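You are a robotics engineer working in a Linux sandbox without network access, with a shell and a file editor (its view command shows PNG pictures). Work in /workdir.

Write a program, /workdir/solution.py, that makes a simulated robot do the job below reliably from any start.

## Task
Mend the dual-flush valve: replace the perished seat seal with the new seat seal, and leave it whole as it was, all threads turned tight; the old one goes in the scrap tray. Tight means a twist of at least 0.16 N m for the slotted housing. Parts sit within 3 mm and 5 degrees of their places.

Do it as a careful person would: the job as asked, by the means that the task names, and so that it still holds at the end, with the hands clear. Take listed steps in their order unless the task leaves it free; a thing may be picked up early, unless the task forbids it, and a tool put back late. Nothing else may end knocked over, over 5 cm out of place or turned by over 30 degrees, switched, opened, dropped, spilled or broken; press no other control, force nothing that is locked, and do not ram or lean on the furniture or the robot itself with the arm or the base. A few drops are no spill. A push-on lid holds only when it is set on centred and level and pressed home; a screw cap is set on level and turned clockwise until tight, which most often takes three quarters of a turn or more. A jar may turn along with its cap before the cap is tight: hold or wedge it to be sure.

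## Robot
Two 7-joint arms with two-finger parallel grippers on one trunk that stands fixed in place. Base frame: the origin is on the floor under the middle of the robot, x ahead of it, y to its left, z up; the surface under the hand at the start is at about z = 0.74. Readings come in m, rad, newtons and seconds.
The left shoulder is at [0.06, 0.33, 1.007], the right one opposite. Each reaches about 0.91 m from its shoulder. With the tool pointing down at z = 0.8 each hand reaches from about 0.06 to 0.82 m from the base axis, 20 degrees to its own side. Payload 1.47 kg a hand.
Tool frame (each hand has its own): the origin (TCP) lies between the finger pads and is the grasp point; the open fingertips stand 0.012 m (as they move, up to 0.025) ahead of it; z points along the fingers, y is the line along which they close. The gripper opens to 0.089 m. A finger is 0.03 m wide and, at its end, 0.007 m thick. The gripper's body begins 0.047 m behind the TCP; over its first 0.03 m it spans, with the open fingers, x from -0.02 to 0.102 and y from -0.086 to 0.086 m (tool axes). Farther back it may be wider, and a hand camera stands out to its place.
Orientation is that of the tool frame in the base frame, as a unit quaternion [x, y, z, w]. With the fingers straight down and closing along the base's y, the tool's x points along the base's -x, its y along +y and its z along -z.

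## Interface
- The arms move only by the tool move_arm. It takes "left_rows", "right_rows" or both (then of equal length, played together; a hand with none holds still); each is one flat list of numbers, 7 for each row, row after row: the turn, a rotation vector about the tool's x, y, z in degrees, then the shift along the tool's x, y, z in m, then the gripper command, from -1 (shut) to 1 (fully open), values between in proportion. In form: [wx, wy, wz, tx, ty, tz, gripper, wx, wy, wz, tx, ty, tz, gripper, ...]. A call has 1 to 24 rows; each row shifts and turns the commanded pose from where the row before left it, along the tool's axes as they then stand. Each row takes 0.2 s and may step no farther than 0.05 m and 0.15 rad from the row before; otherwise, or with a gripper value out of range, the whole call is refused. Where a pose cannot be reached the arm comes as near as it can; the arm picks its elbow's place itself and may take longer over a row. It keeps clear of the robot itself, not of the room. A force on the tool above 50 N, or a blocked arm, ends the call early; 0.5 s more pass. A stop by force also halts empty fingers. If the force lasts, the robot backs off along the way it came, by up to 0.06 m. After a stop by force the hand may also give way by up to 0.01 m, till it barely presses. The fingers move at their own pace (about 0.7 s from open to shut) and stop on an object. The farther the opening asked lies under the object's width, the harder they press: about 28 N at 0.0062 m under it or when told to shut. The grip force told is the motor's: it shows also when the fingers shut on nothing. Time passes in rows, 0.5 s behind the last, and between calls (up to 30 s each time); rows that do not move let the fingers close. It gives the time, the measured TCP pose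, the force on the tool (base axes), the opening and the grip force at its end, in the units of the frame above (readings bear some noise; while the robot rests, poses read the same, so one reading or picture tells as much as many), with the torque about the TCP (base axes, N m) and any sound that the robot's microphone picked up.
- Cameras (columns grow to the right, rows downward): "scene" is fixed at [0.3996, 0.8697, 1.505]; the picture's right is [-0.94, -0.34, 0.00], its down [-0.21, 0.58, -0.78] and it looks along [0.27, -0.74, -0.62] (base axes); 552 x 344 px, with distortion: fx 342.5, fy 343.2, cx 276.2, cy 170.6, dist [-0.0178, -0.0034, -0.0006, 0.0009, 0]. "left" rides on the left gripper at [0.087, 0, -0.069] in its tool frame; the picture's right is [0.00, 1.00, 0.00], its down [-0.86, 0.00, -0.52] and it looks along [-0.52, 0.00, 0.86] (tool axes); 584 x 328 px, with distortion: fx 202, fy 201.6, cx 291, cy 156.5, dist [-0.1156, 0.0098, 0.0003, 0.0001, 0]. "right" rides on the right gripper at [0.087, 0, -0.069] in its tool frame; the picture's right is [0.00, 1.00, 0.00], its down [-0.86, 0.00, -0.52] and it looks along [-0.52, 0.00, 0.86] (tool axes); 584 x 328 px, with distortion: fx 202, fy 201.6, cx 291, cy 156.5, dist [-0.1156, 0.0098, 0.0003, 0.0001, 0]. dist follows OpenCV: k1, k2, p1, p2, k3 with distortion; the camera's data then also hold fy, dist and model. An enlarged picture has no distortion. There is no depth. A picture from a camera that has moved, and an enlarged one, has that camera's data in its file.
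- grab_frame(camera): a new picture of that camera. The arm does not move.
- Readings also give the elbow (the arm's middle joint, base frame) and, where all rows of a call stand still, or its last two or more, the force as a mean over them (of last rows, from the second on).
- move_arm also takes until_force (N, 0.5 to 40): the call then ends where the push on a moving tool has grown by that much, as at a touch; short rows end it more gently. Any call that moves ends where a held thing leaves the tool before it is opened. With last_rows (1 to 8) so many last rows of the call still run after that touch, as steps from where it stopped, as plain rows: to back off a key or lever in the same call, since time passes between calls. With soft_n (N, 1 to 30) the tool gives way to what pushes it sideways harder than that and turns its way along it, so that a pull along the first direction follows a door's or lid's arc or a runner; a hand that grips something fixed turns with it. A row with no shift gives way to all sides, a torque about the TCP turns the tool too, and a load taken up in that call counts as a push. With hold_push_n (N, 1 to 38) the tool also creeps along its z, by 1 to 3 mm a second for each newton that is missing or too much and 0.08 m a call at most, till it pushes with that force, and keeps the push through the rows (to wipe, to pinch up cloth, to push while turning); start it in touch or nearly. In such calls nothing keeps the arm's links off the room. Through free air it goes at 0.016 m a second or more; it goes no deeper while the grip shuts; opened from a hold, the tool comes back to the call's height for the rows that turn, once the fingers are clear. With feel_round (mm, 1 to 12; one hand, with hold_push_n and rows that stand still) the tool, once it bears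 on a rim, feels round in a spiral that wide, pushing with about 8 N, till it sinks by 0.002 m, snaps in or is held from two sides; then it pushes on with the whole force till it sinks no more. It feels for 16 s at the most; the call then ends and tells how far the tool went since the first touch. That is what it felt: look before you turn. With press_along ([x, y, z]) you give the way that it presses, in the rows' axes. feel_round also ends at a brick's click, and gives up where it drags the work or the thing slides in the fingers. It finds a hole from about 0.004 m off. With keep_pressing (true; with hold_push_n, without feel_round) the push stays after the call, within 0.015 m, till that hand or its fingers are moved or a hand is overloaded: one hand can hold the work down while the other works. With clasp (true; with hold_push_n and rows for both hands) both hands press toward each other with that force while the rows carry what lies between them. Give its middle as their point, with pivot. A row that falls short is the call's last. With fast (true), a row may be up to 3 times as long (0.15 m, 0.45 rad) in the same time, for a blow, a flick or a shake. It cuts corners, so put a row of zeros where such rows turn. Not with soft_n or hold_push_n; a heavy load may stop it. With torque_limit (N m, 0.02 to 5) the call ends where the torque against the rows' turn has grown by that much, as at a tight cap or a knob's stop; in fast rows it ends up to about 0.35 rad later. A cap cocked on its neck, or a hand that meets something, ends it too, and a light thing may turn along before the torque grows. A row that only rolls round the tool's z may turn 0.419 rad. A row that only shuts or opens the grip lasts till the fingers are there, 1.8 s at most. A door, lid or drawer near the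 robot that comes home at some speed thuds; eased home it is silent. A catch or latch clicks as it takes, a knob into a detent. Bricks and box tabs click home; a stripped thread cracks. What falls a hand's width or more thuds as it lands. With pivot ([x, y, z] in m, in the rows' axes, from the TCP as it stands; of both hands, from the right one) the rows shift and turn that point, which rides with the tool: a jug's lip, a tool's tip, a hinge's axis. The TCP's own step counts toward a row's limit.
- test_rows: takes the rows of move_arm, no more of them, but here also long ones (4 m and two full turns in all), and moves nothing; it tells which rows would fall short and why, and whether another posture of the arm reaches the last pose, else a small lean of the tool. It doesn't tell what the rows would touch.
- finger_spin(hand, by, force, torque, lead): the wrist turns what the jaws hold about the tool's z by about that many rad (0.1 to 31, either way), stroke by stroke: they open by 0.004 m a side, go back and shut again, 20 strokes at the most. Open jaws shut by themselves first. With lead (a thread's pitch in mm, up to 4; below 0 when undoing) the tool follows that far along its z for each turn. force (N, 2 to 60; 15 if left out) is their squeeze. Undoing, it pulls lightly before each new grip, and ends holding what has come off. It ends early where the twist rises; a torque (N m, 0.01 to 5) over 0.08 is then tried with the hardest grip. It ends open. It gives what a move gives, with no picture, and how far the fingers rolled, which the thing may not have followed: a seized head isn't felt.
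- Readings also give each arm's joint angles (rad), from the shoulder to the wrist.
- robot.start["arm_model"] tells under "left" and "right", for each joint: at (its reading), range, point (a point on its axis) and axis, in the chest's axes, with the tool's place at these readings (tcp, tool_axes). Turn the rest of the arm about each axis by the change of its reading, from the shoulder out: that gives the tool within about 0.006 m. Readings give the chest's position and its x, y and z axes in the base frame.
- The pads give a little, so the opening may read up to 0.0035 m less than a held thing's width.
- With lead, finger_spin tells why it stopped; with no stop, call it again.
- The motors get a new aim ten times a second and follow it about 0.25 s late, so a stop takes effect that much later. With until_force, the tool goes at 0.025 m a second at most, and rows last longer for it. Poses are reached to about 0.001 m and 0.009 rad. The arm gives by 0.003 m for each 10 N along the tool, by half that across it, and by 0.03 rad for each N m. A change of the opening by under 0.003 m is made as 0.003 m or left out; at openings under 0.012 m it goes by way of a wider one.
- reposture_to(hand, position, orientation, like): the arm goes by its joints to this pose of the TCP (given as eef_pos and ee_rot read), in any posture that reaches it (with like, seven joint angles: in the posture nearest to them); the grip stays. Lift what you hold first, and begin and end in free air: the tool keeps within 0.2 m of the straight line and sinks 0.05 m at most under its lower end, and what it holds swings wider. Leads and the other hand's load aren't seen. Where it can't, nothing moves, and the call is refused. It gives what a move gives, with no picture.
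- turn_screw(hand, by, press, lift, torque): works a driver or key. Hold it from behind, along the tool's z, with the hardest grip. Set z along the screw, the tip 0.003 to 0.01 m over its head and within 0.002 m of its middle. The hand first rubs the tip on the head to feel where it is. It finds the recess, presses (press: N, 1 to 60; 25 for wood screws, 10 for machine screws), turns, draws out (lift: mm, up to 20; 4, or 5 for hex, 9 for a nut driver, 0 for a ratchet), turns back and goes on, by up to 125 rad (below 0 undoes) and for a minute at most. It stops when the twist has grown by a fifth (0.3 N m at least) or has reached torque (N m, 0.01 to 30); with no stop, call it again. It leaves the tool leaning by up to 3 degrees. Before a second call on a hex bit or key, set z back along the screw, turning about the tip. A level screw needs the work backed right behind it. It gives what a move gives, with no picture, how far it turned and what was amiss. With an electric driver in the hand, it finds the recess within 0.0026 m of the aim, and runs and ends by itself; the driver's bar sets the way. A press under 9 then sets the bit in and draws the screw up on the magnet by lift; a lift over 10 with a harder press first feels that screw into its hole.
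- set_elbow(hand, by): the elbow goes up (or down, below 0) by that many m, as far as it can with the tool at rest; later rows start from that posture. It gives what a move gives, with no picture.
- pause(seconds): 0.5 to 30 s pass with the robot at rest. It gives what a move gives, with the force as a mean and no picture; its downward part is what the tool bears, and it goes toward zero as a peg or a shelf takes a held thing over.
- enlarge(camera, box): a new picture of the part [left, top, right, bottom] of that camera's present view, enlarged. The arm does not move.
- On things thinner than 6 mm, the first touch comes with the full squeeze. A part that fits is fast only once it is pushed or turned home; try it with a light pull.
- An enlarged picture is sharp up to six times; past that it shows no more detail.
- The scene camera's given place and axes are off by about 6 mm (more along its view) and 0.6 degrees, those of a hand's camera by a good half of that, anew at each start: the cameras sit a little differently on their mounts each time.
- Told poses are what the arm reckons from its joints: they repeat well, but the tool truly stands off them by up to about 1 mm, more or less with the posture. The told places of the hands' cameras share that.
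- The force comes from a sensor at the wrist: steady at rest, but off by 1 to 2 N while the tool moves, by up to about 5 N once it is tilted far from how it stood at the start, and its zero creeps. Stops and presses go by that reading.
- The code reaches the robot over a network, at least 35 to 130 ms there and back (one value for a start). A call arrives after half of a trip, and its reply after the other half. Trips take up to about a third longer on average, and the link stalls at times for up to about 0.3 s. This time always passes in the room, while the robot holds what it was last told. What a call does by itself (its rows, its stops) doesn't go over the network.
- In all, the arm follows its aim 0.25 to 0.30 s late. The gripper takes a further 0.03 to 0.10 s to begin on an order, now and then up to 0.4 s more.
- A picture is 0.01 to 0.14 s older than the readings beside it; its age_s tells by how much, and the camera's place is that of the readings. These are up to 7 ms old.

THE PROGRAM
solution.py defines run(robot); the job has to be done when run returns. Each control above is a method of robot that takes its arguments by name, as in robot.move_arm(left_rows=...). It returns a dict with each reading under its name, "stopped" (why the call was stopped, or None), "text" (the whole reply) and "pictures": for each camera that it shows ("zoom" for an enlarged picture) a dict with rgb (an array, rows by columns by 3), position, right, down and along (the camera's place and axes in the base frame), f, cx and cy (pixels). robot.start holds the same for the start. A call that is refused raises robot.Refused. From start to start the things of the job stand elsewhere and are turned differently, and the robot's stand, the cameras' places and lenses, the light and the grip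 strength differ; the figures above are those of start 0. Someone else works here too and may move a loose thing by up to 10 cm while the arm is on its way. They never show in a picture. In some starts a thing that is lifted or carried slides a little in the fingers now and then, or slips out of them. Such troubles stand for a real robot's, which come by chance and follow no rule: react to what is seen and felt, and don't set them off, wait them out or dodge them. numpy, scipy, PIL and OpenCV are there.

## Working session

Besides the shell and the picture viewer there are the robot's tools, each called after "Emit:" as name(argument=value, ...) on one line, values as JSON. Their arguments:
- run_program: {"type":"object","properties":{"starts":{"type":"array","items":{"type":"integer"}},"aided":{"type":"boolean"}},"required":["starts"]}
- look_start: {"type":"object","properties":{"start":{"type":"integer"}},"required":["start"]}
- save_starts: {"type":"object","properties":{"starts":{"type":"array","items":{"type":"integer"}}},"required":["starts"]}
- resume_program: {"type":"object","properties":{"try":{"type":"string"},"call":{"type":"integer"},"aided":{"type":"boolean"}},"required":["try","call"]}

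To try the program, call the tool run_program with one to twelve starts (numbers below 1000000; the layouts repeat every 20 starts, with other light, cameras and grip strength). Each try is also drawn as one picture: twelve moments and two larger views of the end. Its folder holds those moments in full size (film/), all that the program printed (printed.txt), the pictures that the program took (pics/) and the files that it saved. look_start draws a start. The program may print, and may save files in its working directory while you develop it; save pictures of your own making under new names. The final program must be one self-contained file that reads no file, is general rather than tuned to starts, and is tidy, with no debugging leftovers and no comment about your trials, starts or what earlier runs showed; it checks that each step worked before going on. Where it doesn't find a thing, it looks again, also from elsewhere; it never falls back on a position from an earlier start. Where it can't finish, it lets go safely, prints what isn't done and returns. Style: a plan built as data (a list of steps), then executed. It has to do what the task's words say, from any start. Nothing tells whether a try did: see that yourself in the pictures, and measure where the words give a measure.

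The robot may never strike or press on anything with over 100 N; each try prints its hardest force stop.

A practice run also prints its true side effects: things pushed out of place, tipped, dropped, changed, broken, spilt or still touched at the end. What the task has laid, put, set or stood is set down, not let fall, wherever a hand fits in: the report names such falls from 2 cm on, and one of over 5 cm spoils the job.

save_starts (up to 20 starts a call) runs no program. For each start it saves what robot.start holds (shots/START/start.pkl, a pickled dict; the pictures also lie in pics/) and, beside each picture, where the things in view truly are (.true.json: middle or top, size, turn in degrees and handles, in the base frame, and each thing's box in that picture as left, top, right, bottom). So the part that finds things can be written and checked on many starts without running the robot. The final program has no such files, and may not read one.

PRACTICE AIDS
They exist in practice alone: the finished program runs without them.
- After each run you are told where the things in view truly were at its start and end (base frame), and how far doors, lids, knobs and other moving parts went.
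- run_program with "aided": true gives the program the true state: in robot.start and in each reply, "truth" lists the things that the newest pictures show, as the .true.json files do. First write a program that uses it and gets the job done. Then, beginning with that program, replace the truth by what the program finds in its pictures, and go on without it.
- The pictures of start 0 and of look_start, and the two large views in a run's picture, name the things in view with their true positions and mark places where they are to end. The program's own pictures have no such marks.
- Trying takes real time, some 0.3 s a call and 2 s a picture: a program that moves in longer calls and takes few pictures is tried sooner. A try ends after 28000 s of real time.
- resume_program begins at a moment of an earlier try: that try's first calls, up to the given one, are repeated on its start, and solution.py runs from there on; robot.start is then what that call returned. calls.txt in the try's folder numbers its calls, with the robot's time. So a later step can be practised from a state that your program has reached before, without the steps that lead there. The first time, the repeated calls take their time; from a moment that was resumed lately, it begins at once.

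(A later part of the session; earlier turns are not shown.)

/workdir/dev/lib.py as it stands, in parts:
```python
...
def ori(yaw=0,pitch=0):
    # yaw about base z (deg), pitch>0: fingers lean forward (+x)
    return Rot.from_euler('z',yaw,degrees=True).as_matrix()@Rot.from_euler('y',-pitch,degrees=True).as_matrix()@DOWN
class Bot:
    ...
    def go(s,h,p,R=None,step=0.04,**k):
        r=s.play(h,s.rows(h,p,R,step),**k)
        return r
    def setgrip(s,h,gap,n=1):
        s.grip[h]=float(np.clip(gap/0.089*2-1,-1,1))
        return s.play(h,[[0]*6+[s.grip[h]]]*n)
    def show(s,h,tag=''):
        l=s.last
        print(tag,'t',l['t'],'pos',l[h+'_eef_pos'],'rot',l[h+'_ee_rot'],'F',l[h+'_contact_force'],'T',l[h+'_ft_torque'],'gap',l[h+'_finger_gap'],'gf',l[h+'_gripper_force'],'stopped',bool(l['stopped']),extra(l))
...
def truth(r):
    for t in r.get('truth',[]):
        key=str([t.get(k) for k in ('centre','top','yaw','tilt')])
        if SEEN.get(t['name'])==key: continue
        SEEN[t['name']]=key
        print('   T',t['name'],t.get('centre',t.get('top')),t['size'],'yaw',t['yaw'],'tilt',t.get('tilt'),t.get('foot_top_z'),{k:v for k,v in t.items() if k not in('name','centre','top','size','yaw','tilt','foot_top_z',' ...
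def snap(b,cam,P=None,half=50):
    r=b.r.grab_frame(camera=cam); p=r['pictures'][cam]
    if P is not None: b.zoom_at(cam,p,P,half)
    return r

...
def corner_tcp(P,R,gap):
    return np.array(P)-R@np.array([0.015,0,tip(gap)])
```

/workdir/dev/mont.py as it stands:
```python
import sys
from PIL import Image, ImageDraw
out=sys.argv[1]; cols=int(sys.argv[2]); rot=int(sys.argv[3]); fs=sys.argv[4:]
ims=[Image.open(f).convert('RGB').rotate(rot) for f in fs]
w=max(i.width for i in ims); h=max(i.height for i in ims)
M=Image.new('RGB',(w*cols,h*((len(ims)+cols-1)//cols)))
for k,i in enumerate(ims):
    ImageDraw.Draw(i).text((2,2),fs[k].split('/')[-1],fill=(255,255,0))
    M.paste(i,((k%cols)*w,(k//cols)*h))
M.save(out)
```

Emit:
resume_program(try="007_start0", call=109, aided=true)

```text
start 0: the program crashed; ended at 195 s after 74 calls; force stops 0; side effects: none; picture: runs/009_start0/film.png
truly, at the start (base frame, m): new seat seal middle [0.623, 0.455, 0.76], turned -83.0 degrees; stop collar middle [0.61, 0.16, 0.934], turned -90.0 degrees; slotted housing middle [0.61, 0.16, 0.865], turned -90.0 degrees; top cap middle [0.61, 0.16, 0.974], turned -90.0 degrees; perished seat seal middle [0.61, 0.16, 0.825], turned -90.0 degrees; scrap top [0.612, -0.101, 0.744], turned -57.0 degrees
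truly, at the end (base frame, m): new seat seal middle [0.623, 0.455, 0.76], turned -83.0 degrees; lift disc middle [0.462, -0.04, 0.748], turned -90.0 degrees; half-flush float middle [0.461, 0.06, 0.76], turned -90.0 degrees; ballast ring middle [0.46, 0.16, 0.746], turned -90.0 degrees; stop collar middle [0.46, 0.259, 0.749], turned -90.0 degrees; slotted housing middle [0.459, 0.46, 0.8], turned 150.0 degrees; top cap middle [0.462, 0.359, 0.751], turned -90.0 degrees; scrap tray middle [0.613, -0.101, 0.757], turned -57.0 degrees; repair stand middle [0.61, 0.16, 0.859], turned -90.0 degrees; laundry tub middle [0.66, -0.5, 0.77], turned 0.0 degrees; work t-shirt middle [0.64, -0.509, 0.786], its own corners (two of the hem, then the upper outer ends) [[0.642, -0.632, 0.748], [0.62, -0.494, 0.745], [0.766, -0.601, 0.746], [0.578, -0.582, 0.745]], the middle of its top edge [0.67, -0.38, 0.748], 13% lying open
0.769] rot [0.0, 0.933, 0.0, 0.36] F [-0.3, 0.0, 0.4] T [-0.01, -0.06, -0.02] gap 0.0461 gf 28.0 stopped True []
   T lift disc [0.462, -0.04, 0.748] [0.046, 0.046, 0.016] yaw -90.0 tilt 0 [0.74, 0.756] 
seal at t 181.0 pos [0.605, 0.1599, 0.8486] rot [0.0, 0.935, -0.001, 0.355] F [-0.5, -0.2, 0.5] T [0.02, -0.04, 0.0] gap 0.0648 gf 0.0 stopped False []
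grip t 182.8 pos [0.6049, 0.1599, 0.8485] rot [0.0, 0.935, -0.001, 0.355] F [-0.2, 0.0, 0.5] T [0.01, 0.0, 0.0] gap 0.048 gf 28.0 stopped False []
   T perished seat seal [0.61, 0.16, 0.825] [0.048, 0.048, 0.008] yaw -90.0 tilt 1 [0.821, 0.83] 
up t 184.4 pos [0.6049, 0.1604, 0.8684] rot [0.0, 0.934, 0.0, 0.356] F [0.5, 0.2, 0.4] T [-0.01, 0.07, -0.04] gap 0.048 gf 28.1 stopped False []
up t 187.8 pos [0.6056, 0.1601, 1.0231] rot [-0.001, 0.935, -0.001, 0.356] F [-0.1, 0.4, 0.4] T [-0.02, 0.01, -0.04] gap 0.0272 gf 27.0 stopped False []
   T perished seat seal [0.612, 0.16, 0.996] [0.048, 0.048, 0.008] yaw -90.0 tilt 1 [0.991, 1.0] 
over t 192.2 pos [0.6076, -0.1012, 0.7793] rot [-0.001, 0.935, 0.0, 0.356] F [0.0, 0.0, 0.1] T [0.01, -0.01, -0.02] gap 0.0272 gf 25.7 stopped False []
STOP stopped in row 5 (left hand): the force on the tool changed by as much as was asked; the commanded pose now li
set t 193.8 pos [0.6076, -0.1014, 0.7758] rot [-0.001, 0.935, 0.0, 0.356] F [0.0, -0.3, 0.8] T [0.04, -0.02, 0.02] gap 0.0272 gf 25.9 stopped True []
   T perished seat seal [0.614, -0.101, 0.748] [0.048, 0.048, 0.008] yaw -90.0 tilt 0 [0.744, 0.752] 
   T scrap [0.613, -0.101, 0.744] [0.124, 0.124] yaw -57.0 tilt None None 
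   T scrap tray [0.613, -0.101, 0.757] [0.13, 0.13, 0.035] yaw -57.0 tilt 0 [0.74, 0.775] 
   T laundry tub [0.66, -0.5, 0.77] [0.34, 0.28, 0.06] yaw 0.0 tilt 0 [0.74, 0.8] 
Traceback (most recent call last):
  File "solution.py", line 107, in run
    truth(snap(b,'left',[px,py,zt+0.01],60))
    ~~~~~^^^^^^^^^^^^^^^^^^^^^^^^^^^^^^^^^^^
  File "solution.py", line 73, in truth
    print('   T',t['name'],t.get('centre',t.get('top')),t['size'],'yaw',t['yaw'],'tilt',t.get('tilt'),t.get('foot_top_z'),{k:v for k,v in t.items() if k not in('name','centre','top','size','yaw','tilt','foot_top_z','box')} or '')
                                                        ~^^^^^^^^
KeyError: 'size'
```

```bash
cd /workdir/runs/009_start0; cat printed.txt| cut -c1-190 | grep -v -E "leaflet|board|repair|scrap"; tail -1 calls.txt; cd pics; python3 ../../../dev/mont.py /workdir/pics/a.png 4 0 $(ls *zoom.png | tail -19)
```

```text
ballast at t 121.1 pos [0.6048, 0.1596, 0.915] rot [0.003, 0.934, -0.001, 0.358] F [0.0, 0.3, -0.1] T [-0.02, -0.03, -0.03] gap 0.0519 gf 0.1 stopped False []
grip t 122.8 pos [0.6042, 0.1601, 0.9154] rot [-0.001, 0.934, -0.001, 0.358] F [0.2, -0.4, 1.1] T [-0.02, -0.07, 0.0] gap 0.036 gf 28.5 stopped False []
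   T new seat seal [0.623, 0.455, 0.76] [0.048, 0.048, 0.008] yaw -83.0 tilt 0 [0.756, 0.764] 
   T lift disc [0.61, 0.16, 0.837] [0.046, 0.046, 0.016] yaw -90.0 tilt 0 [0.829, 0.845] 
   T half-flush float [0.61, 0.16, 0.865] [0.045, 0.045, 0.04] yaw -90.0 tilt 0 [0.845, 0.885] 
   T ballast ring [0.61, 0.16, 0.891] [0.036, 0.036, 0.012] yaw -90.0 tilt 0 [0.885, 0.897] 
   T stop collar [0.46, 0.259, 0.749] [0.038, 0.038, 0.018] yaw -90.0 tilt 0 [0.74, 0.758] 
   T slotted housing [0.459, 0.46, 0.8] [0.059, 0.059, 0.12] yaw 150.0 tilt 0 [0.74, 0.86] 
   T top cap [0.462, 0.359, 0.751] [0.031, 0.031, 0.022] yaw -90.0 tilt 0 [0.74, 0.762] 
   T perished seat seal [0.61, 0.16, 0.825] [0.048, 0.048, 0.008] yaw -90.0 tilt 0 [0.821, 0.829] 
up t 124.6 pos [0.6047, 0.1593, 0.935] rot [-0.001, 0.934, 0.0, 0.358] F [0.4, -0.1, 0.0] T [0.01, 0.08, -0.01] gap 0.036 gf 28.4 stopped False []
up t 126.5 pos [0.6043, 0.1594, 1.025] rot [-0.001, 0.934, 0.0, 0.358] F [-0.1, -0.1, -0.1] T [0.01, 0.0, -0.02] gap 0.036 gf 27.6 stopped False []
   T ballast ring [0.61, 0.16, 1.001] [0.036, 0.036, 0.012] yaw -90.0 tilt 1 [0.995, 1.007] 
over t 130.4 pos [0.4543, 0.1602, 0.7771] rot [0.002, 0.933, 0.001, 0.359] F [-0.3, 0.5, 0.0] T [-0.04, -0.01, -0.05] gap 0.036 gf 27.9 stopped False []
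STOP stopped in row 6 (left hand): the force on the tool changed by as much as was asked; the commanded pose now li
set t 132.2 pos [0.4549, 0.1603, 0.7706] rot [0.002, 0.933, 0.001, 0.36] F [0.1, 0.3, 0.3] T [-0.02, -0.02, -0.03] gap 0.036 gf 27.9 stopped True []
   T ballast ring [0.46, 0.16, 0.746] [0.036, 0.036, 0.012] yaw -90.0 tilt 0 [0.74, 0.752] 
float at t 139.7 pos [0.6049, 0.1603, 0.8798] rot [0.0, 0.934, -0.001, 0.356] F [-0.3, 0.0, 0.2] T [0.01, -0.04, -0.01] gap 0.0612 gf 0.1 stopped False []
grip t 141.5 pos [0.6049, 0.1603, 0.8797] rot [0.0, 0.934, -0.001, 0.356] F [-0.2, 0.0, 0.5] T [0.01, 0.0, 0.0] gap 0.0448 gf 27.7 stopped False []
   T half-flush float [0.61, 0.161, 0.865] [0.045, 0.045, 0.04] yaw -90.0 tilt 0 [0.845, 0.885] 
up t 143.2 pos [0.6054, 0.1605, 0.8999] rot [-0.001, 0.934, -0.001, 0.356] F [-0.2, 0.1, -0.1] T [-0.02, -0.06, -0.04] gap 0.0448 gf 27.9 stopped False []
up t 145.7 pos [0.6061, 0.1609, 1.0306] rot [-0.001, 0.934, -0.001, 0.356] F [0.2, 0.1, 0.0] T [0.01, 0.01, -0.02] gap 0.0448 gf 28.2 stopped False []
   T half-flush float [0.611, 0.161, 1.016] [0.045, 0.045, 0.04] yaw -90.0 tilt 0 [0.996, 1.036] 
over t 149.9 pos [0.4542, 0.0603, 0.7837] rot [0.0, 0.934, -0.001, 0.357] F [-0.1, 0.1, -0.2] T [0.0, -0.04, -0.02] gap 0.0448 gf 28.1 stopped False []
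STOP stopped in row 6 (left hand): the force on the tool changed by as much as was asked; the commanded pose now li
set t 151.8 pos [0.4561, 0.0597, 0.7746] rot [0.0, 0.934, -0.001, 0.357] F [0.3, 0.2, 0.5] T [0.0, 0.01, -0.02] gap 0.0448 gf 27.7 stopped True []
   T half-flush float [0.461, 0.06, 0.76] [0.045, 0.045, 0.04] yaw -90.0 tilt 0 [0.74, 0.78] 
disc at t 159.7 pos [0.604, 0.1607, 0.858] rot [0.0, 0.934, -0.001, 0.356] F [-0.3, 0.8, 0.3] T [-0.07, -0.03, -0.09] gap 0.0608 gf 0.0 stopped False []
grip t 161.3 pos [0.6042, 0.1603, 0.8577] rot [0.0, 0.933, 0.0, 0.359] F [0.2, 0.2, 0.4] T [-0.01, 0.03, -0.03] gap 0.0461 gf 28.1 stopped False []
up t 163.1 pos [0.6036, 0.1605, 0.8783] rot [0.0, 0.933, 0.0, 0.36] F [-0.3, 0.0, 0.1] T [0.01, -0.06, -0.01] gap 0.0461 gf 28.1 stopped False []
up t 165.7 pos [0.6049, 0.1612, 1.0239] rot [0.0, 0.933, 0.001, 0.359] F [-0.3, 0.2, 0.5] T [0.01, 0.01, -0.03] gap 0.0461 gf 28.4 stopped False []
   T lift disc [0.611, 0.161, 1.004] [0.046, 0.046, 0.016] yaw -90.0 tilt 0 [0.996, 1.012] 
over t 170.1 pos [0.4552, -0.0405, 0.7778] rot [0.0, 0.933, 0.0, 0.36] F [-0.5, 0.3, 0.1] T [-0.03, -0.06, -0.04] gap 0.0461 gf 27.8 stopped False []
STOP stopped in row 6 (left hand): the force on the tool changed by as much as was asked; the commanded pose now li
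set t 171.9 pos [0.4558, -0.0402, 0.769] rot [0.0, 0.933, 0.0, 0.36] F [-0.3, 0.0, 0.4] T [-0.01, -0.06, -0.02] gap 0.0461 gf 28.0 stopped True []
   T lift disc [0.462, -0.04, 0.748] [0.046, 0.046, 0.016] yaw -90.0 tilt 0 [0.74, 0.756] 
seal at t 181.0 pos [0.605, 0.1599, 0.8486] rot [0.0, 0.935, -0.001, 0.355] F [-0.5, -0.2, 0.5] T [0.02, -0.04, 0.0] gap 0.0648 gf 0.0 stopped False []
grip t 182.8 pos [0.6049, 0.1599, 0.8485] rot [0.0, 0.935, -0.001, 0.355] F [-0.2, 0.0, 0.5] T [0.01, 0.0, 0.0] gap 0.048 gf 28.0 stopped False []
   T perished seat seal [0.61, 0.16, 0.825] [0.048, 0.048, 0.008] yaw -90.0 tilt 1 [0.821, 0.83] 
up t 184.4 pos [0.6049, 0.1604, 0.8684] rot [0.0, 0.934, 0.0, 0.356] F [0.5, 0.2, 0.4] T [-0.01, 0.07, -0.04] gap 0.048 gf 28.1 stopped False []
up t 187.8 pos [0.6056, 0.1601, 1.0231] rot [-0.001, 0.935, -0.001, 0.356] F [-0.1, 0.4, 0.4] T [-0.02, 0.01, -0.04] gap 0.0272 gf 27.0 stopped False []
   T perished seat seal [0.612, 0.16, 0.996] [0.048, 0.048, 0.008] yaw -90.0 tilt 1 [0.991, 1.0] 
over t 192.2 pos [0.6076, -0.1012, 0.7793] rot [-0.001, 0.935, 0.0, 0.356] F [0.0, 0.0, 0.1] T [0.01, -0.01, -0.02] gap 0.0272 gf 25.7 stopped False []
STOP stopped in row 5 (left hand): the force on the tool changed by as much as was asked; the commanded pose now li
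set t 193.8 pos [0.6076, -0.1014, 0.7758] rot [-0.001, 0.935, 0.0, 0.356] F [0.0, -0.3, 0.8] T [0.04, -0.02, 0.02] gap 0.0272 gf 25.9 stopped True []
   T perished seat seal [0.614, -0.101, 0.748] [0.048, 0.048, 0.008] yaw -90.0 tilt 0 [0.744, 0.752] 
   T laundry tub [0.66, -0.5, 0.77] [0.34, 0.28, 0.06] yaw 0.0 tilt 0 [0.74, 0.8] 
Traceback (most recent call last):
  File "solution.py", line 107, in run
    truth(snap(b,'left',[px,py,zt+0.01],60))
    ~~~~~^^^^^^^^^^^^^^^^^^^^^^^^^^^^^^^^^^^
  File "solution.py", line 73, in truth
    print('   T',t['name'],t.get('centre',t.get('top')),t['size'],'yaw',t['yaw'],'tilt',t.get('tilt'),t.get('foot_top_z'),{k:v for k,v in t.items() if k not in('name','centre','top','size','
                                                        ~^^^^^^^^
KeyError: 'size'
183 195.2 s enlarge
```

View /workdir/pics/a.png

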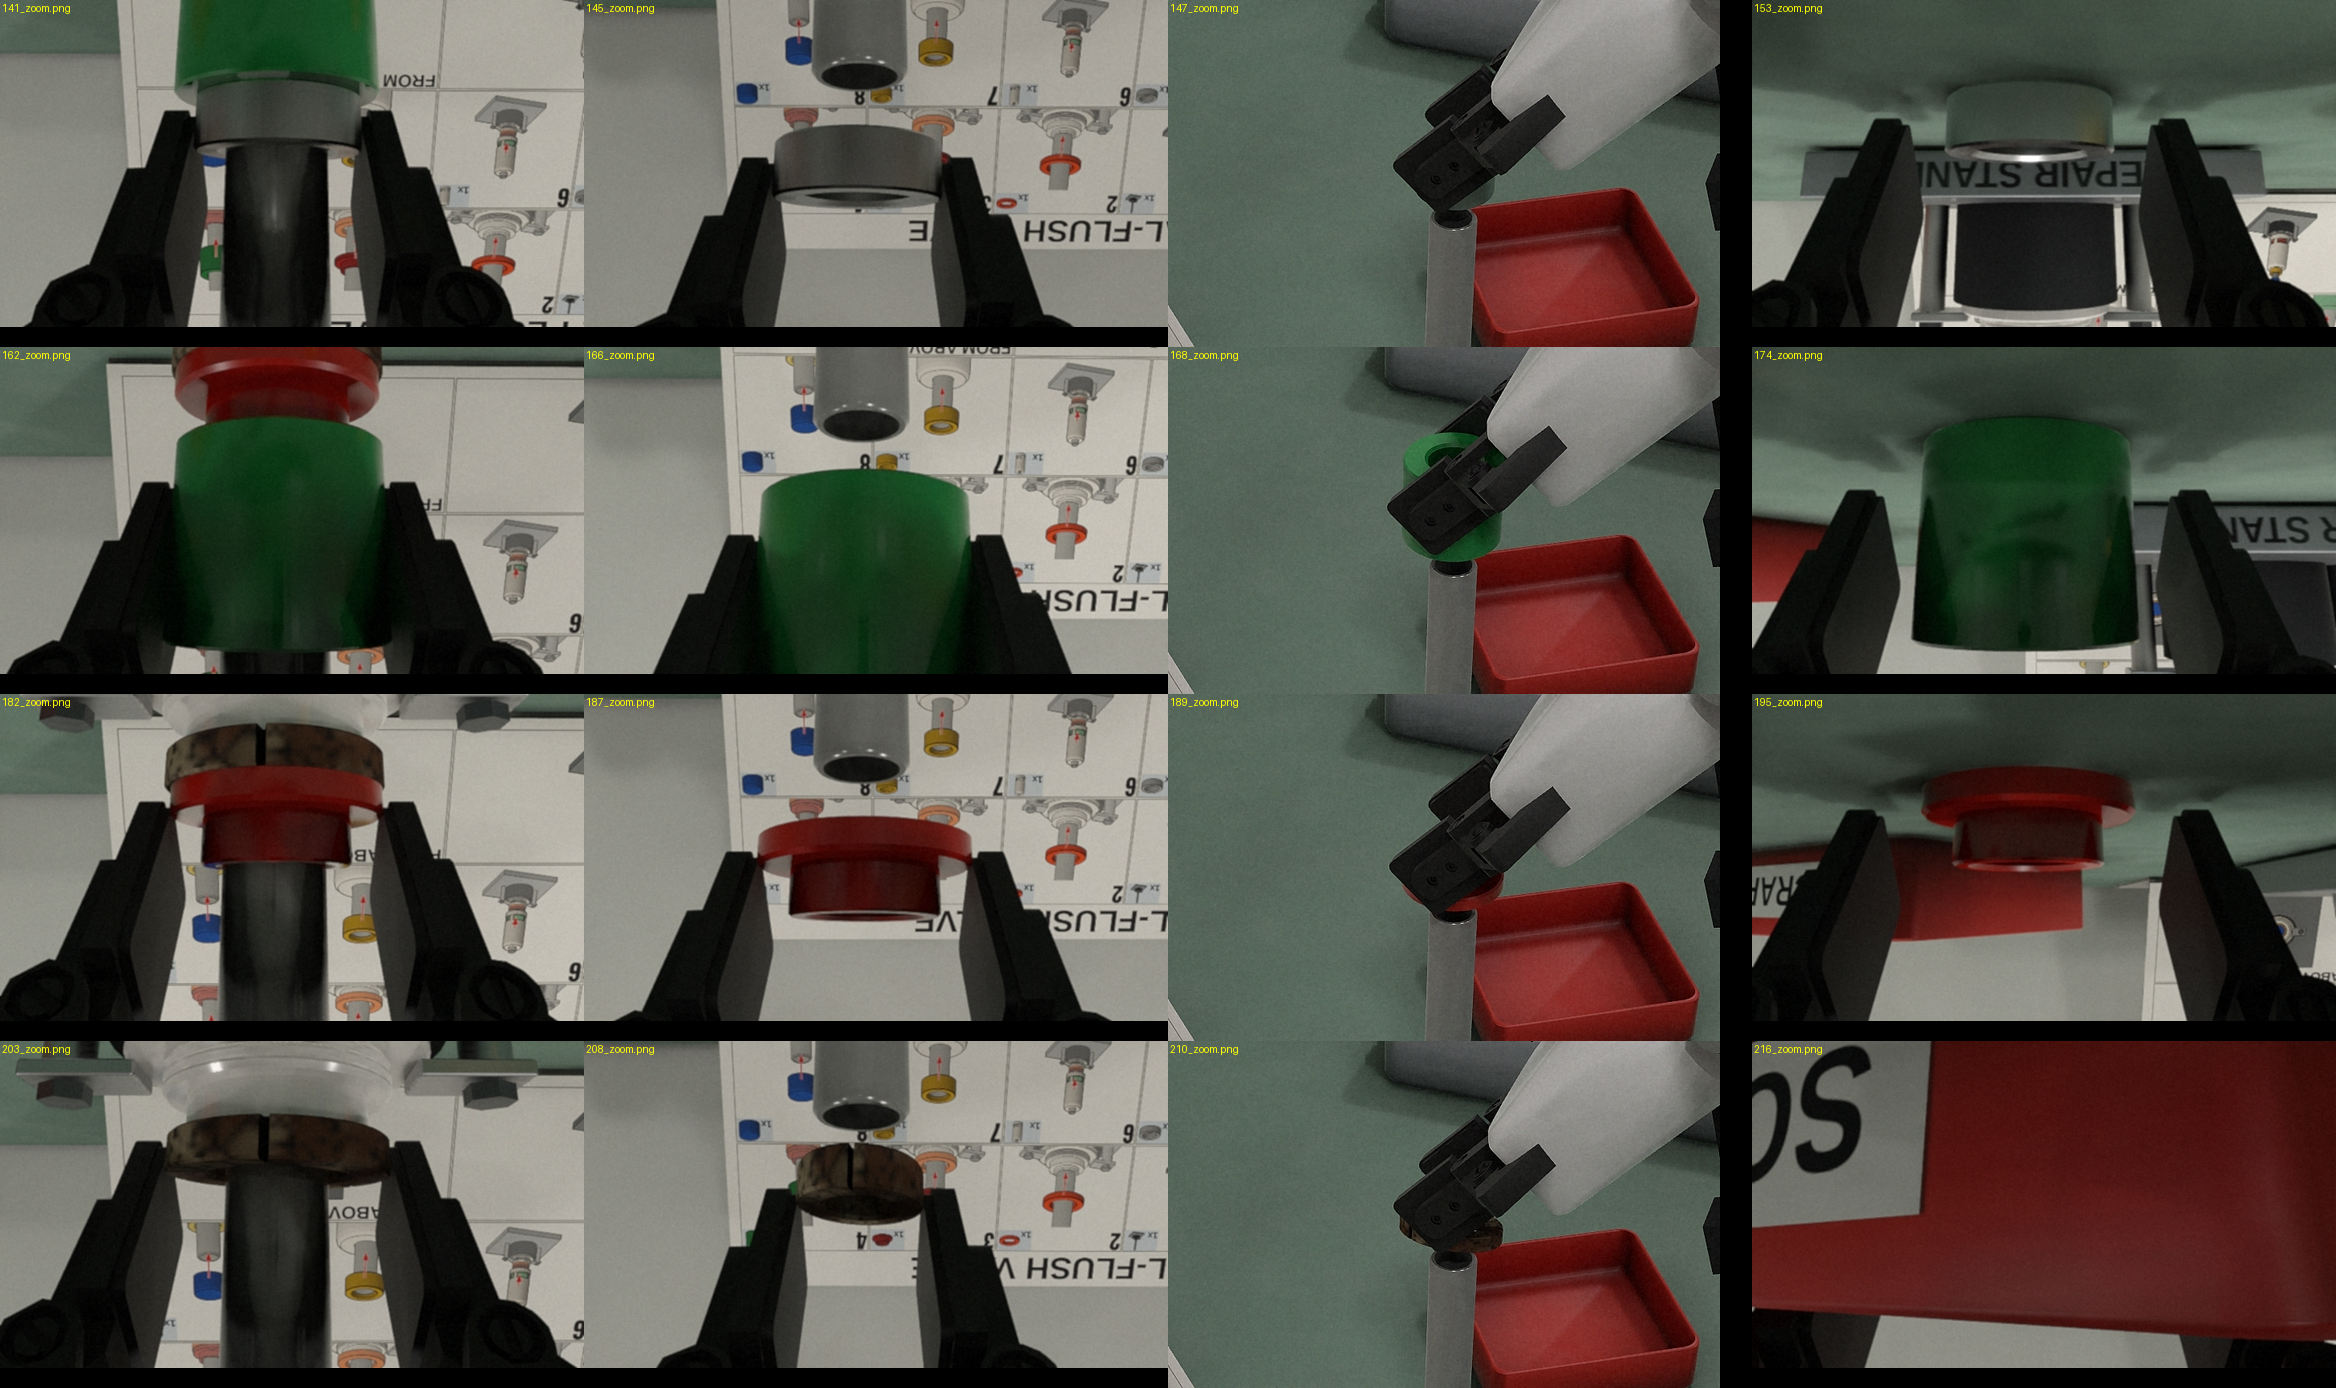

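```bash
cd /workdir; sed -i "s/t\['size'\],'yaw',t\['yaw'\]/t.get('size'),'yaw',t.get('yaw')/; s/        key=str(/        if any(w in t['name'] for w in ('shirt','tub','leaflet','cloth','towel')): continue\n        key=str(/" dev/lib.py
cat > dev/e7.py <<'E'
def run(robot):
    b=Bot(robot); h='left'
    x,y=0.61,0.16
    R=ori(0,42)
    p=b.cmd[h][0]
    b.go(h,[p[0],p[1],0.92],R)
    b.go(h,[0.53,p[1],0.95],R)
    b.go(h,[0.53,y,0.93],R)
    truth(snap(b,'left',[x,y,0.82],40))
    b.go(h,[0.55,y,1.03],R)
    b.go(h,[0.62,0.455,1.03],R)
    # move the housing is in the way: approach from the right side
    R=ori(35,42)
    G=corner_tcp([0.623,0.455,0.7545],R,0.046)
    b.grip[h]=0.064/0.0888*2-1
    b.go(h,G+[0,0,0.2],R)
    b.go(h,G+[0,0,0.05],R)
    truth(snap(b,'left',[0.623,0.455,0.76],50))
    b.go(h,G,R,0.01,until_force=4); b.show(h,'at')
    truth(snap(b,'left',[0.623,0.455,0.76],50))
    b.setgrip(h,0.0455); b.show(h,'grip')
    b.go(h,G+[0,0,0.02],R,0.005); b.show(h,'up')
    truth(snap(b,'left',[0.623,0.455,0.78],50))
    b.go(h,G+[0,0,0.24],R); b.show(h,'up')
    R=ori(0,42)
    G=corner_tcp([x,y,0.99-0.0015],R,0.046)
    b.go(h,G+[0,0,0.004],R); b.show(h,'over')
    truth(snap(b,'left',[x,y,0.99],50))
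    b.go(h,G+[0,0,-0.03],R,0.003,until_force=2.5); b.show(h,'on')
    truth(snap(b,'left',[x,y,0.96],50))
    G=corner_tcp([x,y,0.821-0.0015],R,0.046)
    b.go(h,G+[0,0,0.012],R,0.02); b.show(h,'low')
    b.go(h,G+[0,0,-0.003],R,0.002,until_force=2.5); b.show(h,'seat')
    truth(snap(b,'left',[x,y,0.825],50))
    b.setgrip(h,0.064)
    truth(snap(b,'left',[x,y,0.825],50))
    b.go(h,G+[0,0,0.03],R,0.02)
    b.go(h,[0.53,y,0.93],R)
E
cat dev/lib.py dev/e7.py > solution.py
```

```text
(no output)
```

Emit:
resume_program(try="009_start0", call=181, aided=true)

```text
start 0: the program ran to its end; ended at 228 s after 34 calls; force stops 0; side effects: none; picture: runs/010_start0/film.png
truly, at the start (base frame, m): new seat seal middle [0.623, 0.455, 0.76], turned -83.0 degrees; stop collar middle [0.61, 0.16, 0.934], turned -90.0 degrees; slotted housing middle [0.61, 0.16, 0.865], turned -90.0 degrees; top cap middle [0.61, 0.16, 0.974], turned -90.0 degrees; perished seat seal middle [0.61, 0.16, 0.825], turned -90.0 degrees; scrap top [0.612, -0.101, 0.744], turned -57.0 degrees
truly, at the end (base frame, m): new seat seal middle [0.61, 0.16, 0.825], turned -119.0 degrees; lift disc middle [0.462, -0.04, 0.748], turned -90.0 degrees; half-flush float middle [0.461, 0.06, 0.76], turned -90.0 degrees; ballast ring middle [0.46, 0.16, 0.746], turned -90.0 degrees; stop collar middle [0.46, 0.259, 0.749], turned -90.0 degrees; slotted housing middle [0.459, 0.46, 0.8], turned 150.0 degrees; top cap middle [0.462, 0.359, 0.751], turned -90.0 degrees; perished seat seal middle [0.614, -0.101, 0.748], turned -90.0 degrees; scrap top [0.613, -0.101, 0.744], turned -57.0 degrees; repair stand middle [0.61, 0.16, 0.859], turned -90.0 degrees; scrap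 tray middle [0.613, -0.101, 0.757], turned -57.0 degrees; new seal board middle [0.613, 0.454, 0.75], turned -83.0 degrees; dual-flush valve leaflet middle [0.883, 0.263, 0.873], turned -91.0 degrees
ring [0.46, 0.16, 0.746] [0.036, 0.036, 0.012] yaw -90.0 tilt 0 [0.74, 0.752] 
   T stop collar [0.46, 0.259, 0.749] [0.038, 0.038, 0.018] yaw -90.0 tilt 0 [0.74, 0.758] 
   T slotted housing [0.459, 0.46, 0.8] [0.059, 0.059, 0.12] yaw 150.0 tilt 0 [0.74, 0.86] 
   T top cap [0.462, 0.359, 0.751] [0.031, 0.031, 0.022] yaw -90.0 tilt 0 [0.74, 0.762] 
   T perished seat seal [0.614, -0.101, 0.748] [0.048, 0.048, 0.008] yaw -90.0 tilt 0 [0.744, 0.752] 
   T scrap [0.613, -0.101, 0.744] [0.124, 0.124] yaw -57.0 tilt None None 
   T repair stand [0.61, 0.16, 0.859] [0.16, 0.16, 0.239] yaw -90.0 tilt 0 [0.74, 0.979] 
   T scrap tray [0.613, -0.101, 0.757] [0.13, 0.13, 0.035] yaw -57.0 tilt 0 [0.74, 0.775] 
   T new seal board [0.613, 0.454, 0.75] [0.11, 0.12, 0.021] yaw -83.0 tilt 0 [0.74, 0.761] 
at t 209.5 pos [0.6196, 0.4529, 0.7824] rot [-0.28, 0.89, 0.108, 0.343] F [0.1, 0.1, 0.3] T [-0.02, 0.01, 0.0] gap 0.064 gf 0.1 stopped False []
grip t 210.7 pos [0.6196, 0.4529, 0.7826] rot [-0.28, 0.89, 0.108, 0.343] F [-0.3, 0.2, 0.8] T [-0.07, 0.01, -0.04] gap 0.0476 gf 5.6 stopped False []
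up t 212.3 pos [0.6194, 0.4523, 0.803] rot [-0.28, 0.891, 0.107, 0.342] F [-0.1, 0.6, 0.1] T [-0.08, -0.02, -0.06] gap 0.0456 gf 0.8 stopped False []
   T new seat seal [0.623, 0.455, 0.778] [0.048, 0.048, 0.008] yaw -83.0 tilt 0 [0.774, 0.782] 
up t 214.3 pos [0.6183, 0.4521, 1.0223] rot [-0.28, 0.891, 0.107, 0.342] F [0.0, 0.4, -0.3] T [-0.02, -0.04, -0.03] gap 0.0456 gf 0.3 stopped False []
over t 216.5 pos [0.6053, 0.1596, 1.0197] rot [0.002, 0.934, 0.001, 0.358] F [0.1, -0.1, 0.3] T [0.02, 0.02, 0.0] gap 0.0456 gf 0.6 stopped False []
   T new seat seal [0.61, 0.16, 0.995] [0.048, 0.048, 0.008] yaw -119.0 tilt 0 [0.991, 0.999] 
on t 219.7 pos [0.6051, 0.1602, 0.9864] rot [0.002, 0.933, -0.001, 0.359] F [-0.3, 0.1, 0.3] T [0.0, -0.03, -0.01] gap 0.0476 gf 5.2 stopped False []
   T new seat seal [0.609, 0.16, 0.962] [0.048, 0.048, 0.008] yaw -119.0 tilt 0 [0.957, 0.966] 
low t 221.9 pos [0.6052, 0.1597, 0.8584] rot [0.002, 0.933, -0.001, 0.359] F [0.0, -0.2, 0.6] T [0.04, 0.04, 0.01] gap 0.0476 gf 5.8 stopped False []
STOP stopped in row 7 (left hand): the force on the tool changed by as much as was asked; the commanded pose now li
seat t 223.9 pos [0.6053, 0.1599, 0.8498] rot [0.002, 0.933, -0.001, 0.359] F [-0.1, 0.4, 0.5] T [-0.02, -0.04, -0.04] gap 0.0476 gf 5.6 stopped True []
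   T new seat seal [0.61, 0.16, 0.825] [0.048, 0.048, 0.008] yaw -119.0 tilt 0 [0.821, 0.829]
```

```bash
cd /workdir/runs/010_start0; cat printed.txt| cut -c1-190 | grep -v -E "leaflet|board|repair|scrap"; tail -1 calls.txt; cd pics; python3 ../../../dev/mont.py /workdir/pics/a.png 3 180 $(ls *zoom.png | tail -19)
```

```text
   T new seat seal [0.623, 0.455, 0.76] [0.048, 0.048, 0.008] yaw -83.0 tilt 0 [0.756, 0.764] 
   T lift disc [0.462, -0.04, 0.748] [0.046, 0.046, 0.016] yaw -90.0 tilt 0 [0.74, 0.756] 
   T half-flush float [0.461, 0.06, 0.76] [0.045, 0.045, 0.04] yaw -90.0 tilt 0 [0.74, 0.78] 
   T ballast ring [0.46, 0.16, 0.746] [0.036, 0.036, 0.012] yaw -90.0 tilt 0 [0.74, 0.752] 
   T stop collar [0.46, 0.259, 0.749] [0.038, 0.038, 0.018] yaw -90.0 tilt 0 [0.74, 0.758] 
   T slotted housing [0.459, 0.46, 0.8] [0.059, 0.059, 0.12] yaw 150.0 tilt 0 [0.74, 0.86] 
   T top cap [0.462, 0.359, 0.751] [0.031, 0.031, 0.022] yaw -90.0 tilt 0 [0.74, 0.762] 
   T perished seat seal [0.614, -0.101, 0.748] [0.048, 0.048, 0.008] yaw -90.0 tilt 0 [0.744, 0.752] 
at t 209.5 pos [0.6196, 0.4529, 0.7824] rot [-0.28, 0.89, 0.108, 0.343] F [0.1, 0.1, 0.3] T [-0.02, 0.01, 0.0] gap 0.064 gf 0.1 stopped False []
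grip t 210.7 pos [0.6196, 0.4529, 0.7826] rot [-0.28, 0.89, 0.108, 0.343] F [-0.3, 0.2, 0.8] T [-0.07, 0.01, -0.04] gap 0.0476 gf 5.6 stopped False []
up t 212.3 pos [0.6194, 0.4523, 0.803] rot [-0.28, 0.891, 0.107, 0.342] F [-0.1, 0.6, 0.1] T [-0.08, -0.02, -0.06] gap 0.0456 gf 0.8 stopped False []
   T new seat seal [0.623, 0.455, 0.778] [0.048, 0.048, 0.008] yaw -83.0 tilt 0 [0.774, 0.782] 
up t 214.3 pos [0.6183, 0.4521, 1.0223] rot [-0.28, 0.891, 0.107, 0.342] F [0.0, 0.4, -0.3] T [-0.02, -0.04, -0.03] gap 0.0456 gf 0.3 stopped False []
over t 216.5 pos [0.6053, 0.1596, 1.0197] rot [0.002, 0.934, 0.001, 0.358] F [0.1, -0.1, 0.3] T [0.02, 0.02, 0.0] gap 0.0456 gf 0.6 stopped False []
   T new seat seal [0.61, 0.16, 0.995] [0.048, 0.048, 0.008] yaw -119.0 tilt 0 [0.991, 0.999] 
on t 219.7 pos [0.6051, 0.1602, 0.9864] rot [0.002, 0.933, -0.001, 0.359] F [-0.3, 0.1, 0.3] T [0.0, -0.03, -0.01] gap 0.0476 gf 5.2 stopped False []
   T new seat seal [0.609, 0.16, 0.962] [0.048, 0.048, 0.008] yaw -119.0 tilt 0 [0.957, 0.966] 
low t 221.9 pos [0.6052, 0.1597, 0.8584] rot [0.002, 0.933, -0.001, 0.359] F [0.0, -0.2, 0.6] T [0.04, 0.04, 0.01] gap 0.0476 gf 5.8 stopped False []
STOP stopped in row 7 (left hand): the force on the tool changed by as much as was asked; the commanded pose now li
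seat t 223.9 pos [0.6053, 0.1599, 0.8498] rot [0.002, 0.933, -0.001, 0.359] F [-0.1, 0.4, 0.5] T [-0.02, -0.04, -0.04] gap 0.0476 gf 5.6 stopped True []
   T new seat seal [0.61, 0.16, 0.825] [0.048, 0.048, 0.008] yaw -119.0 tilt 0 [0.821, 0.829] 
215 227.7 s move_arm
```

View /workdir/pics/a.png

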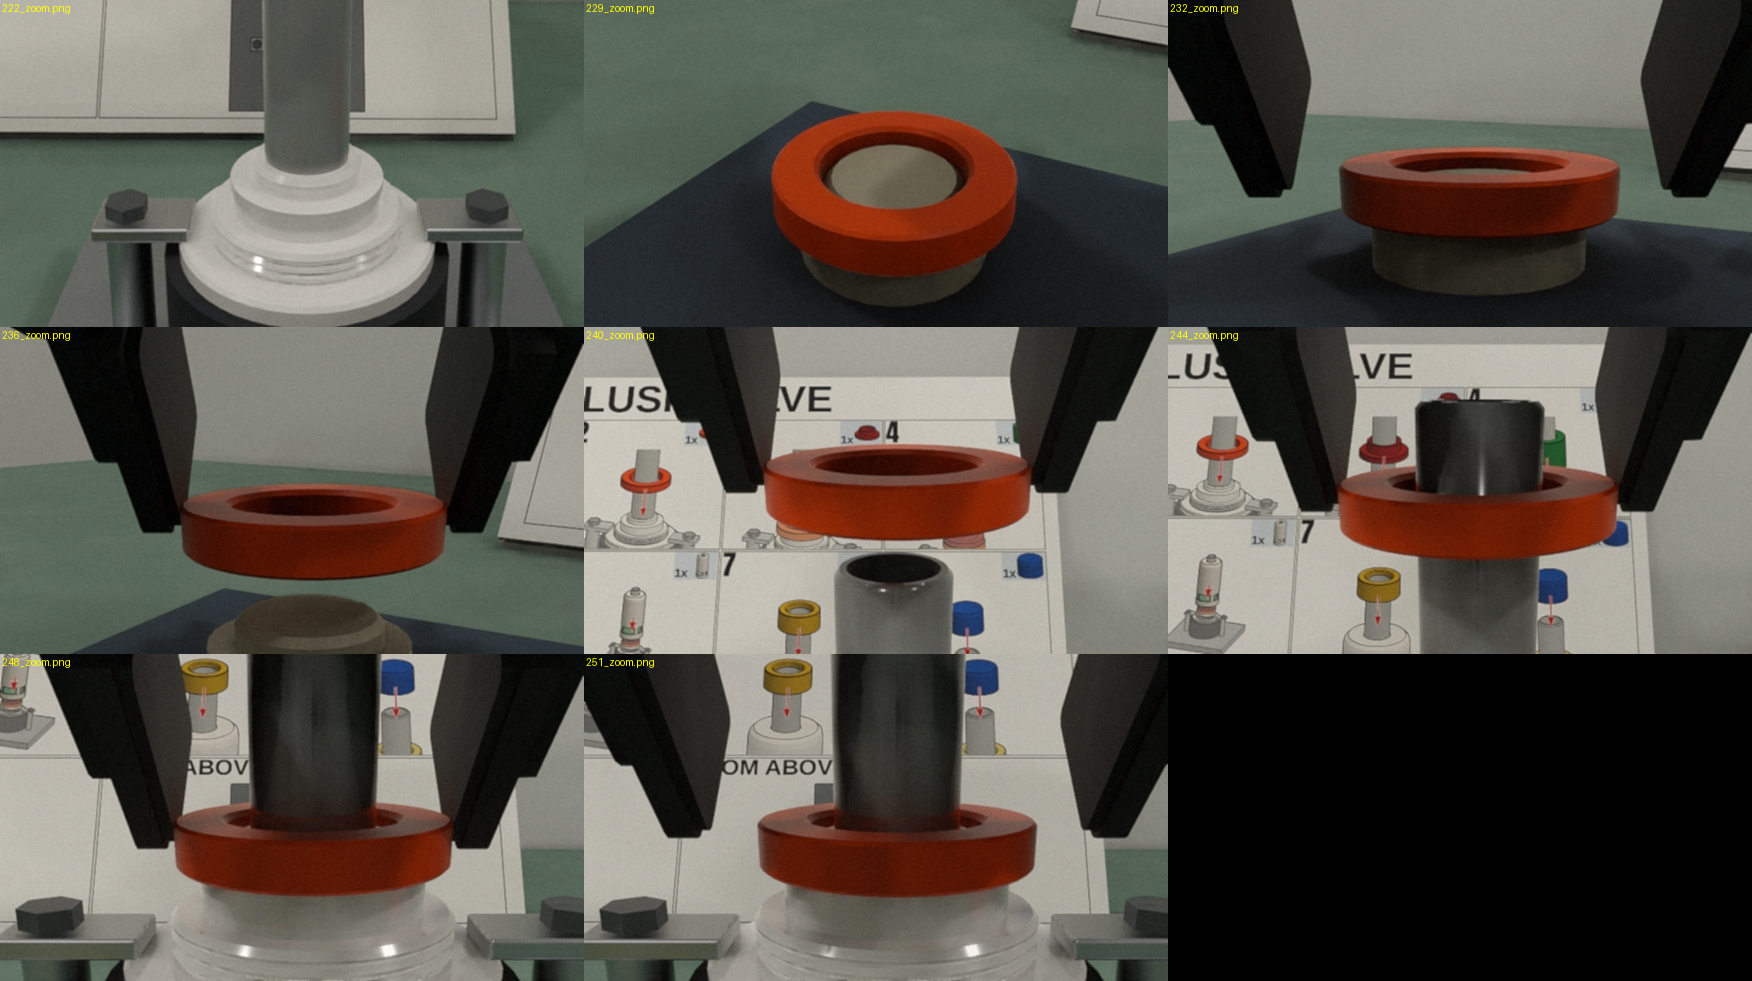

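```bash
cd /workdir; cat > dev/e8.py <<'E'
def tr(r,name):
    for t in r['truth']:
        if t['name']==name: return t
def run(robot):
    b=Bot(robot); h='left'
    x,y=0.61,0.16
    R=ori(0,42)
    parts=[('lift disc',0.046,0.829,0.001,(0.462,-0.04)),('half-flush float',0.045,0.845,0.008,(0.461,0.06)),('ballast ring',0.036,0.885,0.001,(0.46,0.16))]
    for name,D,z0,c,(px,py) in parts:
        b.grip[h]=(D+0.016)/0.0888*2-1
        G=corner_tcp([px,py,0.74+c],R,D)
        b.go(h,G+[0,0,0.15],R); b.go(h,G+[0,0,0.01],R)
        b.go(h,G,R,0.005,until_force=5); b.show(h,name+' at')
        b.setgrip(h,0); b.show(h,'grip')
        b.go(h,G+[0,0,0.26],R)
        G=corner_tcp([x,y,0.979+c],R,D)
        for dx,dy in ((0,0),(0.002,0),(0,0.002),(0.003,0),(0,0.003),(-0.004,0)):
            b.go(h,G+[dx,dy,0.006],R)
            b.go(h,G+[dx,dy,-0.012],R,0.003,until_force=3); b.show(h,f'try {dx} {dy}')
            b.go(h,G+[dx,dy,0.006],R)
        b.go(h,G+[0,0,0.006],R)
        truth(snap(b,'left',[x,y,0.985],60))
        G=corner_tcp([x,y,z0+c],R,D)
        b.go(h,G+[0,0,0.008],R,0.02); b.show(h,'low')
        b.go(h,G+[0,0,-0.003],R,0.002,until_force=2.5); b.show(h,'seat')
        b.setgrip(h,D+0.016)
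        truth(snap(b,'left'))
        b.go(h,G+[-0.07,0,0.03],R)
    R=ori(0)
    b.go(h,[0.5,y,1.0],R)
    b.grip[h]=0.075/0.0888*2-1
    b.go(h,[0.459,0.46,1.0],R)
    b.go(h,[0.459,0.46,0.865],R,0.03); b.setgrip(h,0); b.show(h,'housing')
    b.go(h,[0.459,0.46,1.12],R)
    b.go(h,[x,y,1.12],R)
    truth(snap(b,'left',[x,y,0.985],60))
    print('CALL')
    b.go(h,[x,y,1.03],R,0.02,until_force=4); b.show(h,'down')
    b.go(h,[x,y,0.93],R,0.005,until_force=4); b.show(h,'down')
    truth(snap(b,'scene',[x,y,0.83],30))
E
cat dev/lib.py dev/e8.py > solution.py
```

```text
(no output)
```

Emit:
resume_program(try="010_start0", call=215, aided=true)

```text
start 0: the program ran to its end; ended at 354 s after 105 calls; force stops 1, the hardest at 75 N; side effects: dv housing is still touched; picture: runs/011_start0/film.png
truly, at the start (base frame, m): new seat seal middle [0.623, 0.455, 0.76], turned -83.0 degrees; stop collar middle [0.61, 0.16, 0.934], turned -90.0 degrees; slotted housing middle [0.61, 0.16, 0.865], turned -90.0 degrees; top cap middle [0.61, 0.16, 0.974], turned -90.0 degrees; perished seat seal middle [0.61, 0.16, 0.825], turned -90.0 degrees; scrap top [0.612, -0.101, 0.744], turned -57.0 degrees
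truly, at the end (base frame, m): new seat seal middle [0.61, 0.16, 0.825], turned -119.0 degrees; lift disc middle [0.61, 0.16, 0.837], turned -92.0 degrees; half-flush float middle [0.61, 0.161, 0.865], turned -91.0 degrees; ballast ring middle [0.499, 0.12, 0.746], turned -89.0 degrees; stop collar middle [0.46, 0.259, 0.749], turned -90.0 degrees; slotted housing middle [0.61, 0.16, 0.87], turned 150.0 degrees; top cap middle [0.462, 0.359, 0.751], turned -90.0 degrees; perished seat seal middle [0.614, -0.101, 0.748], turned -90.0 degrees; scrap top [0.613, -0.101, 0.744], turned -57.0 degrees; repair stand middle [0.61, 0.16, 0.859], turned -90.0 degrees; dual-flush valve leaflet middle [0.883, 0.263, 0.873], turned -91.0 degrees; scrap tray middle [0.613, -0.101, 0.757], turned -57.0 degrees; new seal board middle [0.613, 0.454, 0.75], turned -83.0 degrees
 0.1615, 1.0072] rot [-0.001, 0.933, -0.002, 0.361] F [0.2, 0.0, 0.8] T [0.02, -0.01, -0.01] gap 0.0 gf 17.6 stopped True []
STOP stopped in row 5 (left hand): the force on the tool changed by as much as was asked; the commanded pose now li
try 0.003 0 t 318.3 pos [0.608, 0.1605, 1.0072] rot [0.001, 0.933, 0.001, 0.359] F [0.2, -0.4, 0.8] T [0.05, -0.02, 0.03] gap 0.0 gf 17.7 stopped True []
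STOP stopped in row 5 (left hand): the force on the tool changed by as much as was asked; the commanded pose now li
try 0 0.003 t 321.5 pos [0.6049, 0.1631, 1.0072] rot [0.0, 0.935, 0.0, 0.356] F [-0.3, -0.3, 1.0] T [0.05, -0.05, 0.03] gap 0.0 gf 22.5 stopped True []
STOP stopped in row 5 (left hand): the force on the tool changed by as much as was asked; the commanded pose now li
try -0.004 0 t 324.8 pos [0.6003, 0.16, 1.0071] rot [0.001, 0.933, 0.002, 0.359] F [0.1, -0.1, 1.0] T [0.03, -0.02, 0.01] gap 0.0 gf 17.1 stopped True []
   T ballast ring [0.499, 0.12, 0.746] [0.036, 0.036, 0.012] yaw -89.0 tilt 0 [0.74, 0.752] 
STOP stopped in row 4 (left hand): the force on the tool passed its limit at 75 N (the readings are from after the 
low t 328.0 pos [0.6043, 0.1585, 1.0067] rot [-0.005, 0.924, -0.008, 0.382] F [-1.7, 0.3, 3.1] T [0.05, 0.02, 0.01] gap 0.0 gf 17.2 stopped True ['stops so far: 1, the hardest at 75 N']
STOP stopped in row 3 (left hand): the force on the tool changed by as much as was asked; the commanded pose now li
seat t 329.1 pos [0.6047, 0.1586, 1.0067] rot [-0.006, 0.924, -0.008, 0.381] F [0.2, 0.1, 0.9] T [0.0, -0.05, -0.02] gap 0.0 gf 17.3 stopped True ['stops so far: 1, the hardest at 75 N']
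housing t 338.9 pos [0.459, 0.4602, 0.8656] rot [0.0, 1.0, -0.001, -0.002] F [-0.1, -0.4, 0.6] T [0.05, 0.0, 0.0] gap 0.058 gf 28.1 stopped False ['stops so far: 1, the hardest at 75 N']
   T slotted housing [0.611, 0.162, 1.055] [0.059, 0.059, 0.12] yaw 151.0 tilt 0 [0.995, 1.115] 
CALL
down t 349.3 pos [0.6113, 0.1613, 1.0295] rot [0.0, 1.0, 0.001, -0.001] F [0.4, -0.3, -0.5] T [0.04, 0.06, 0.01] gap 0.058 gf 27.4 stopped False ['stops so far: 1, the hardest at 75 N']
STOP stopped in row 20 (left hand): the force on the tool changed by as much as was asked; the commanded pose now l
down t 354.1 pos [0.6106, 0.1597, 0.9356] rot [0.001, 1.0, 0.001, 0.0] F [0.1, -1.1, -0.1] T [-0.03, -0.05, 0.02] gap 0.058 gf 27.7 stopped True ['stops so far: 1, the hardest at 75 N']
   T slotted housing [0.61, 0.16, 0.87] [0.059, 0.059, 0.12] yaw 150.0 tilt 0 [0.81, 0.93]
```

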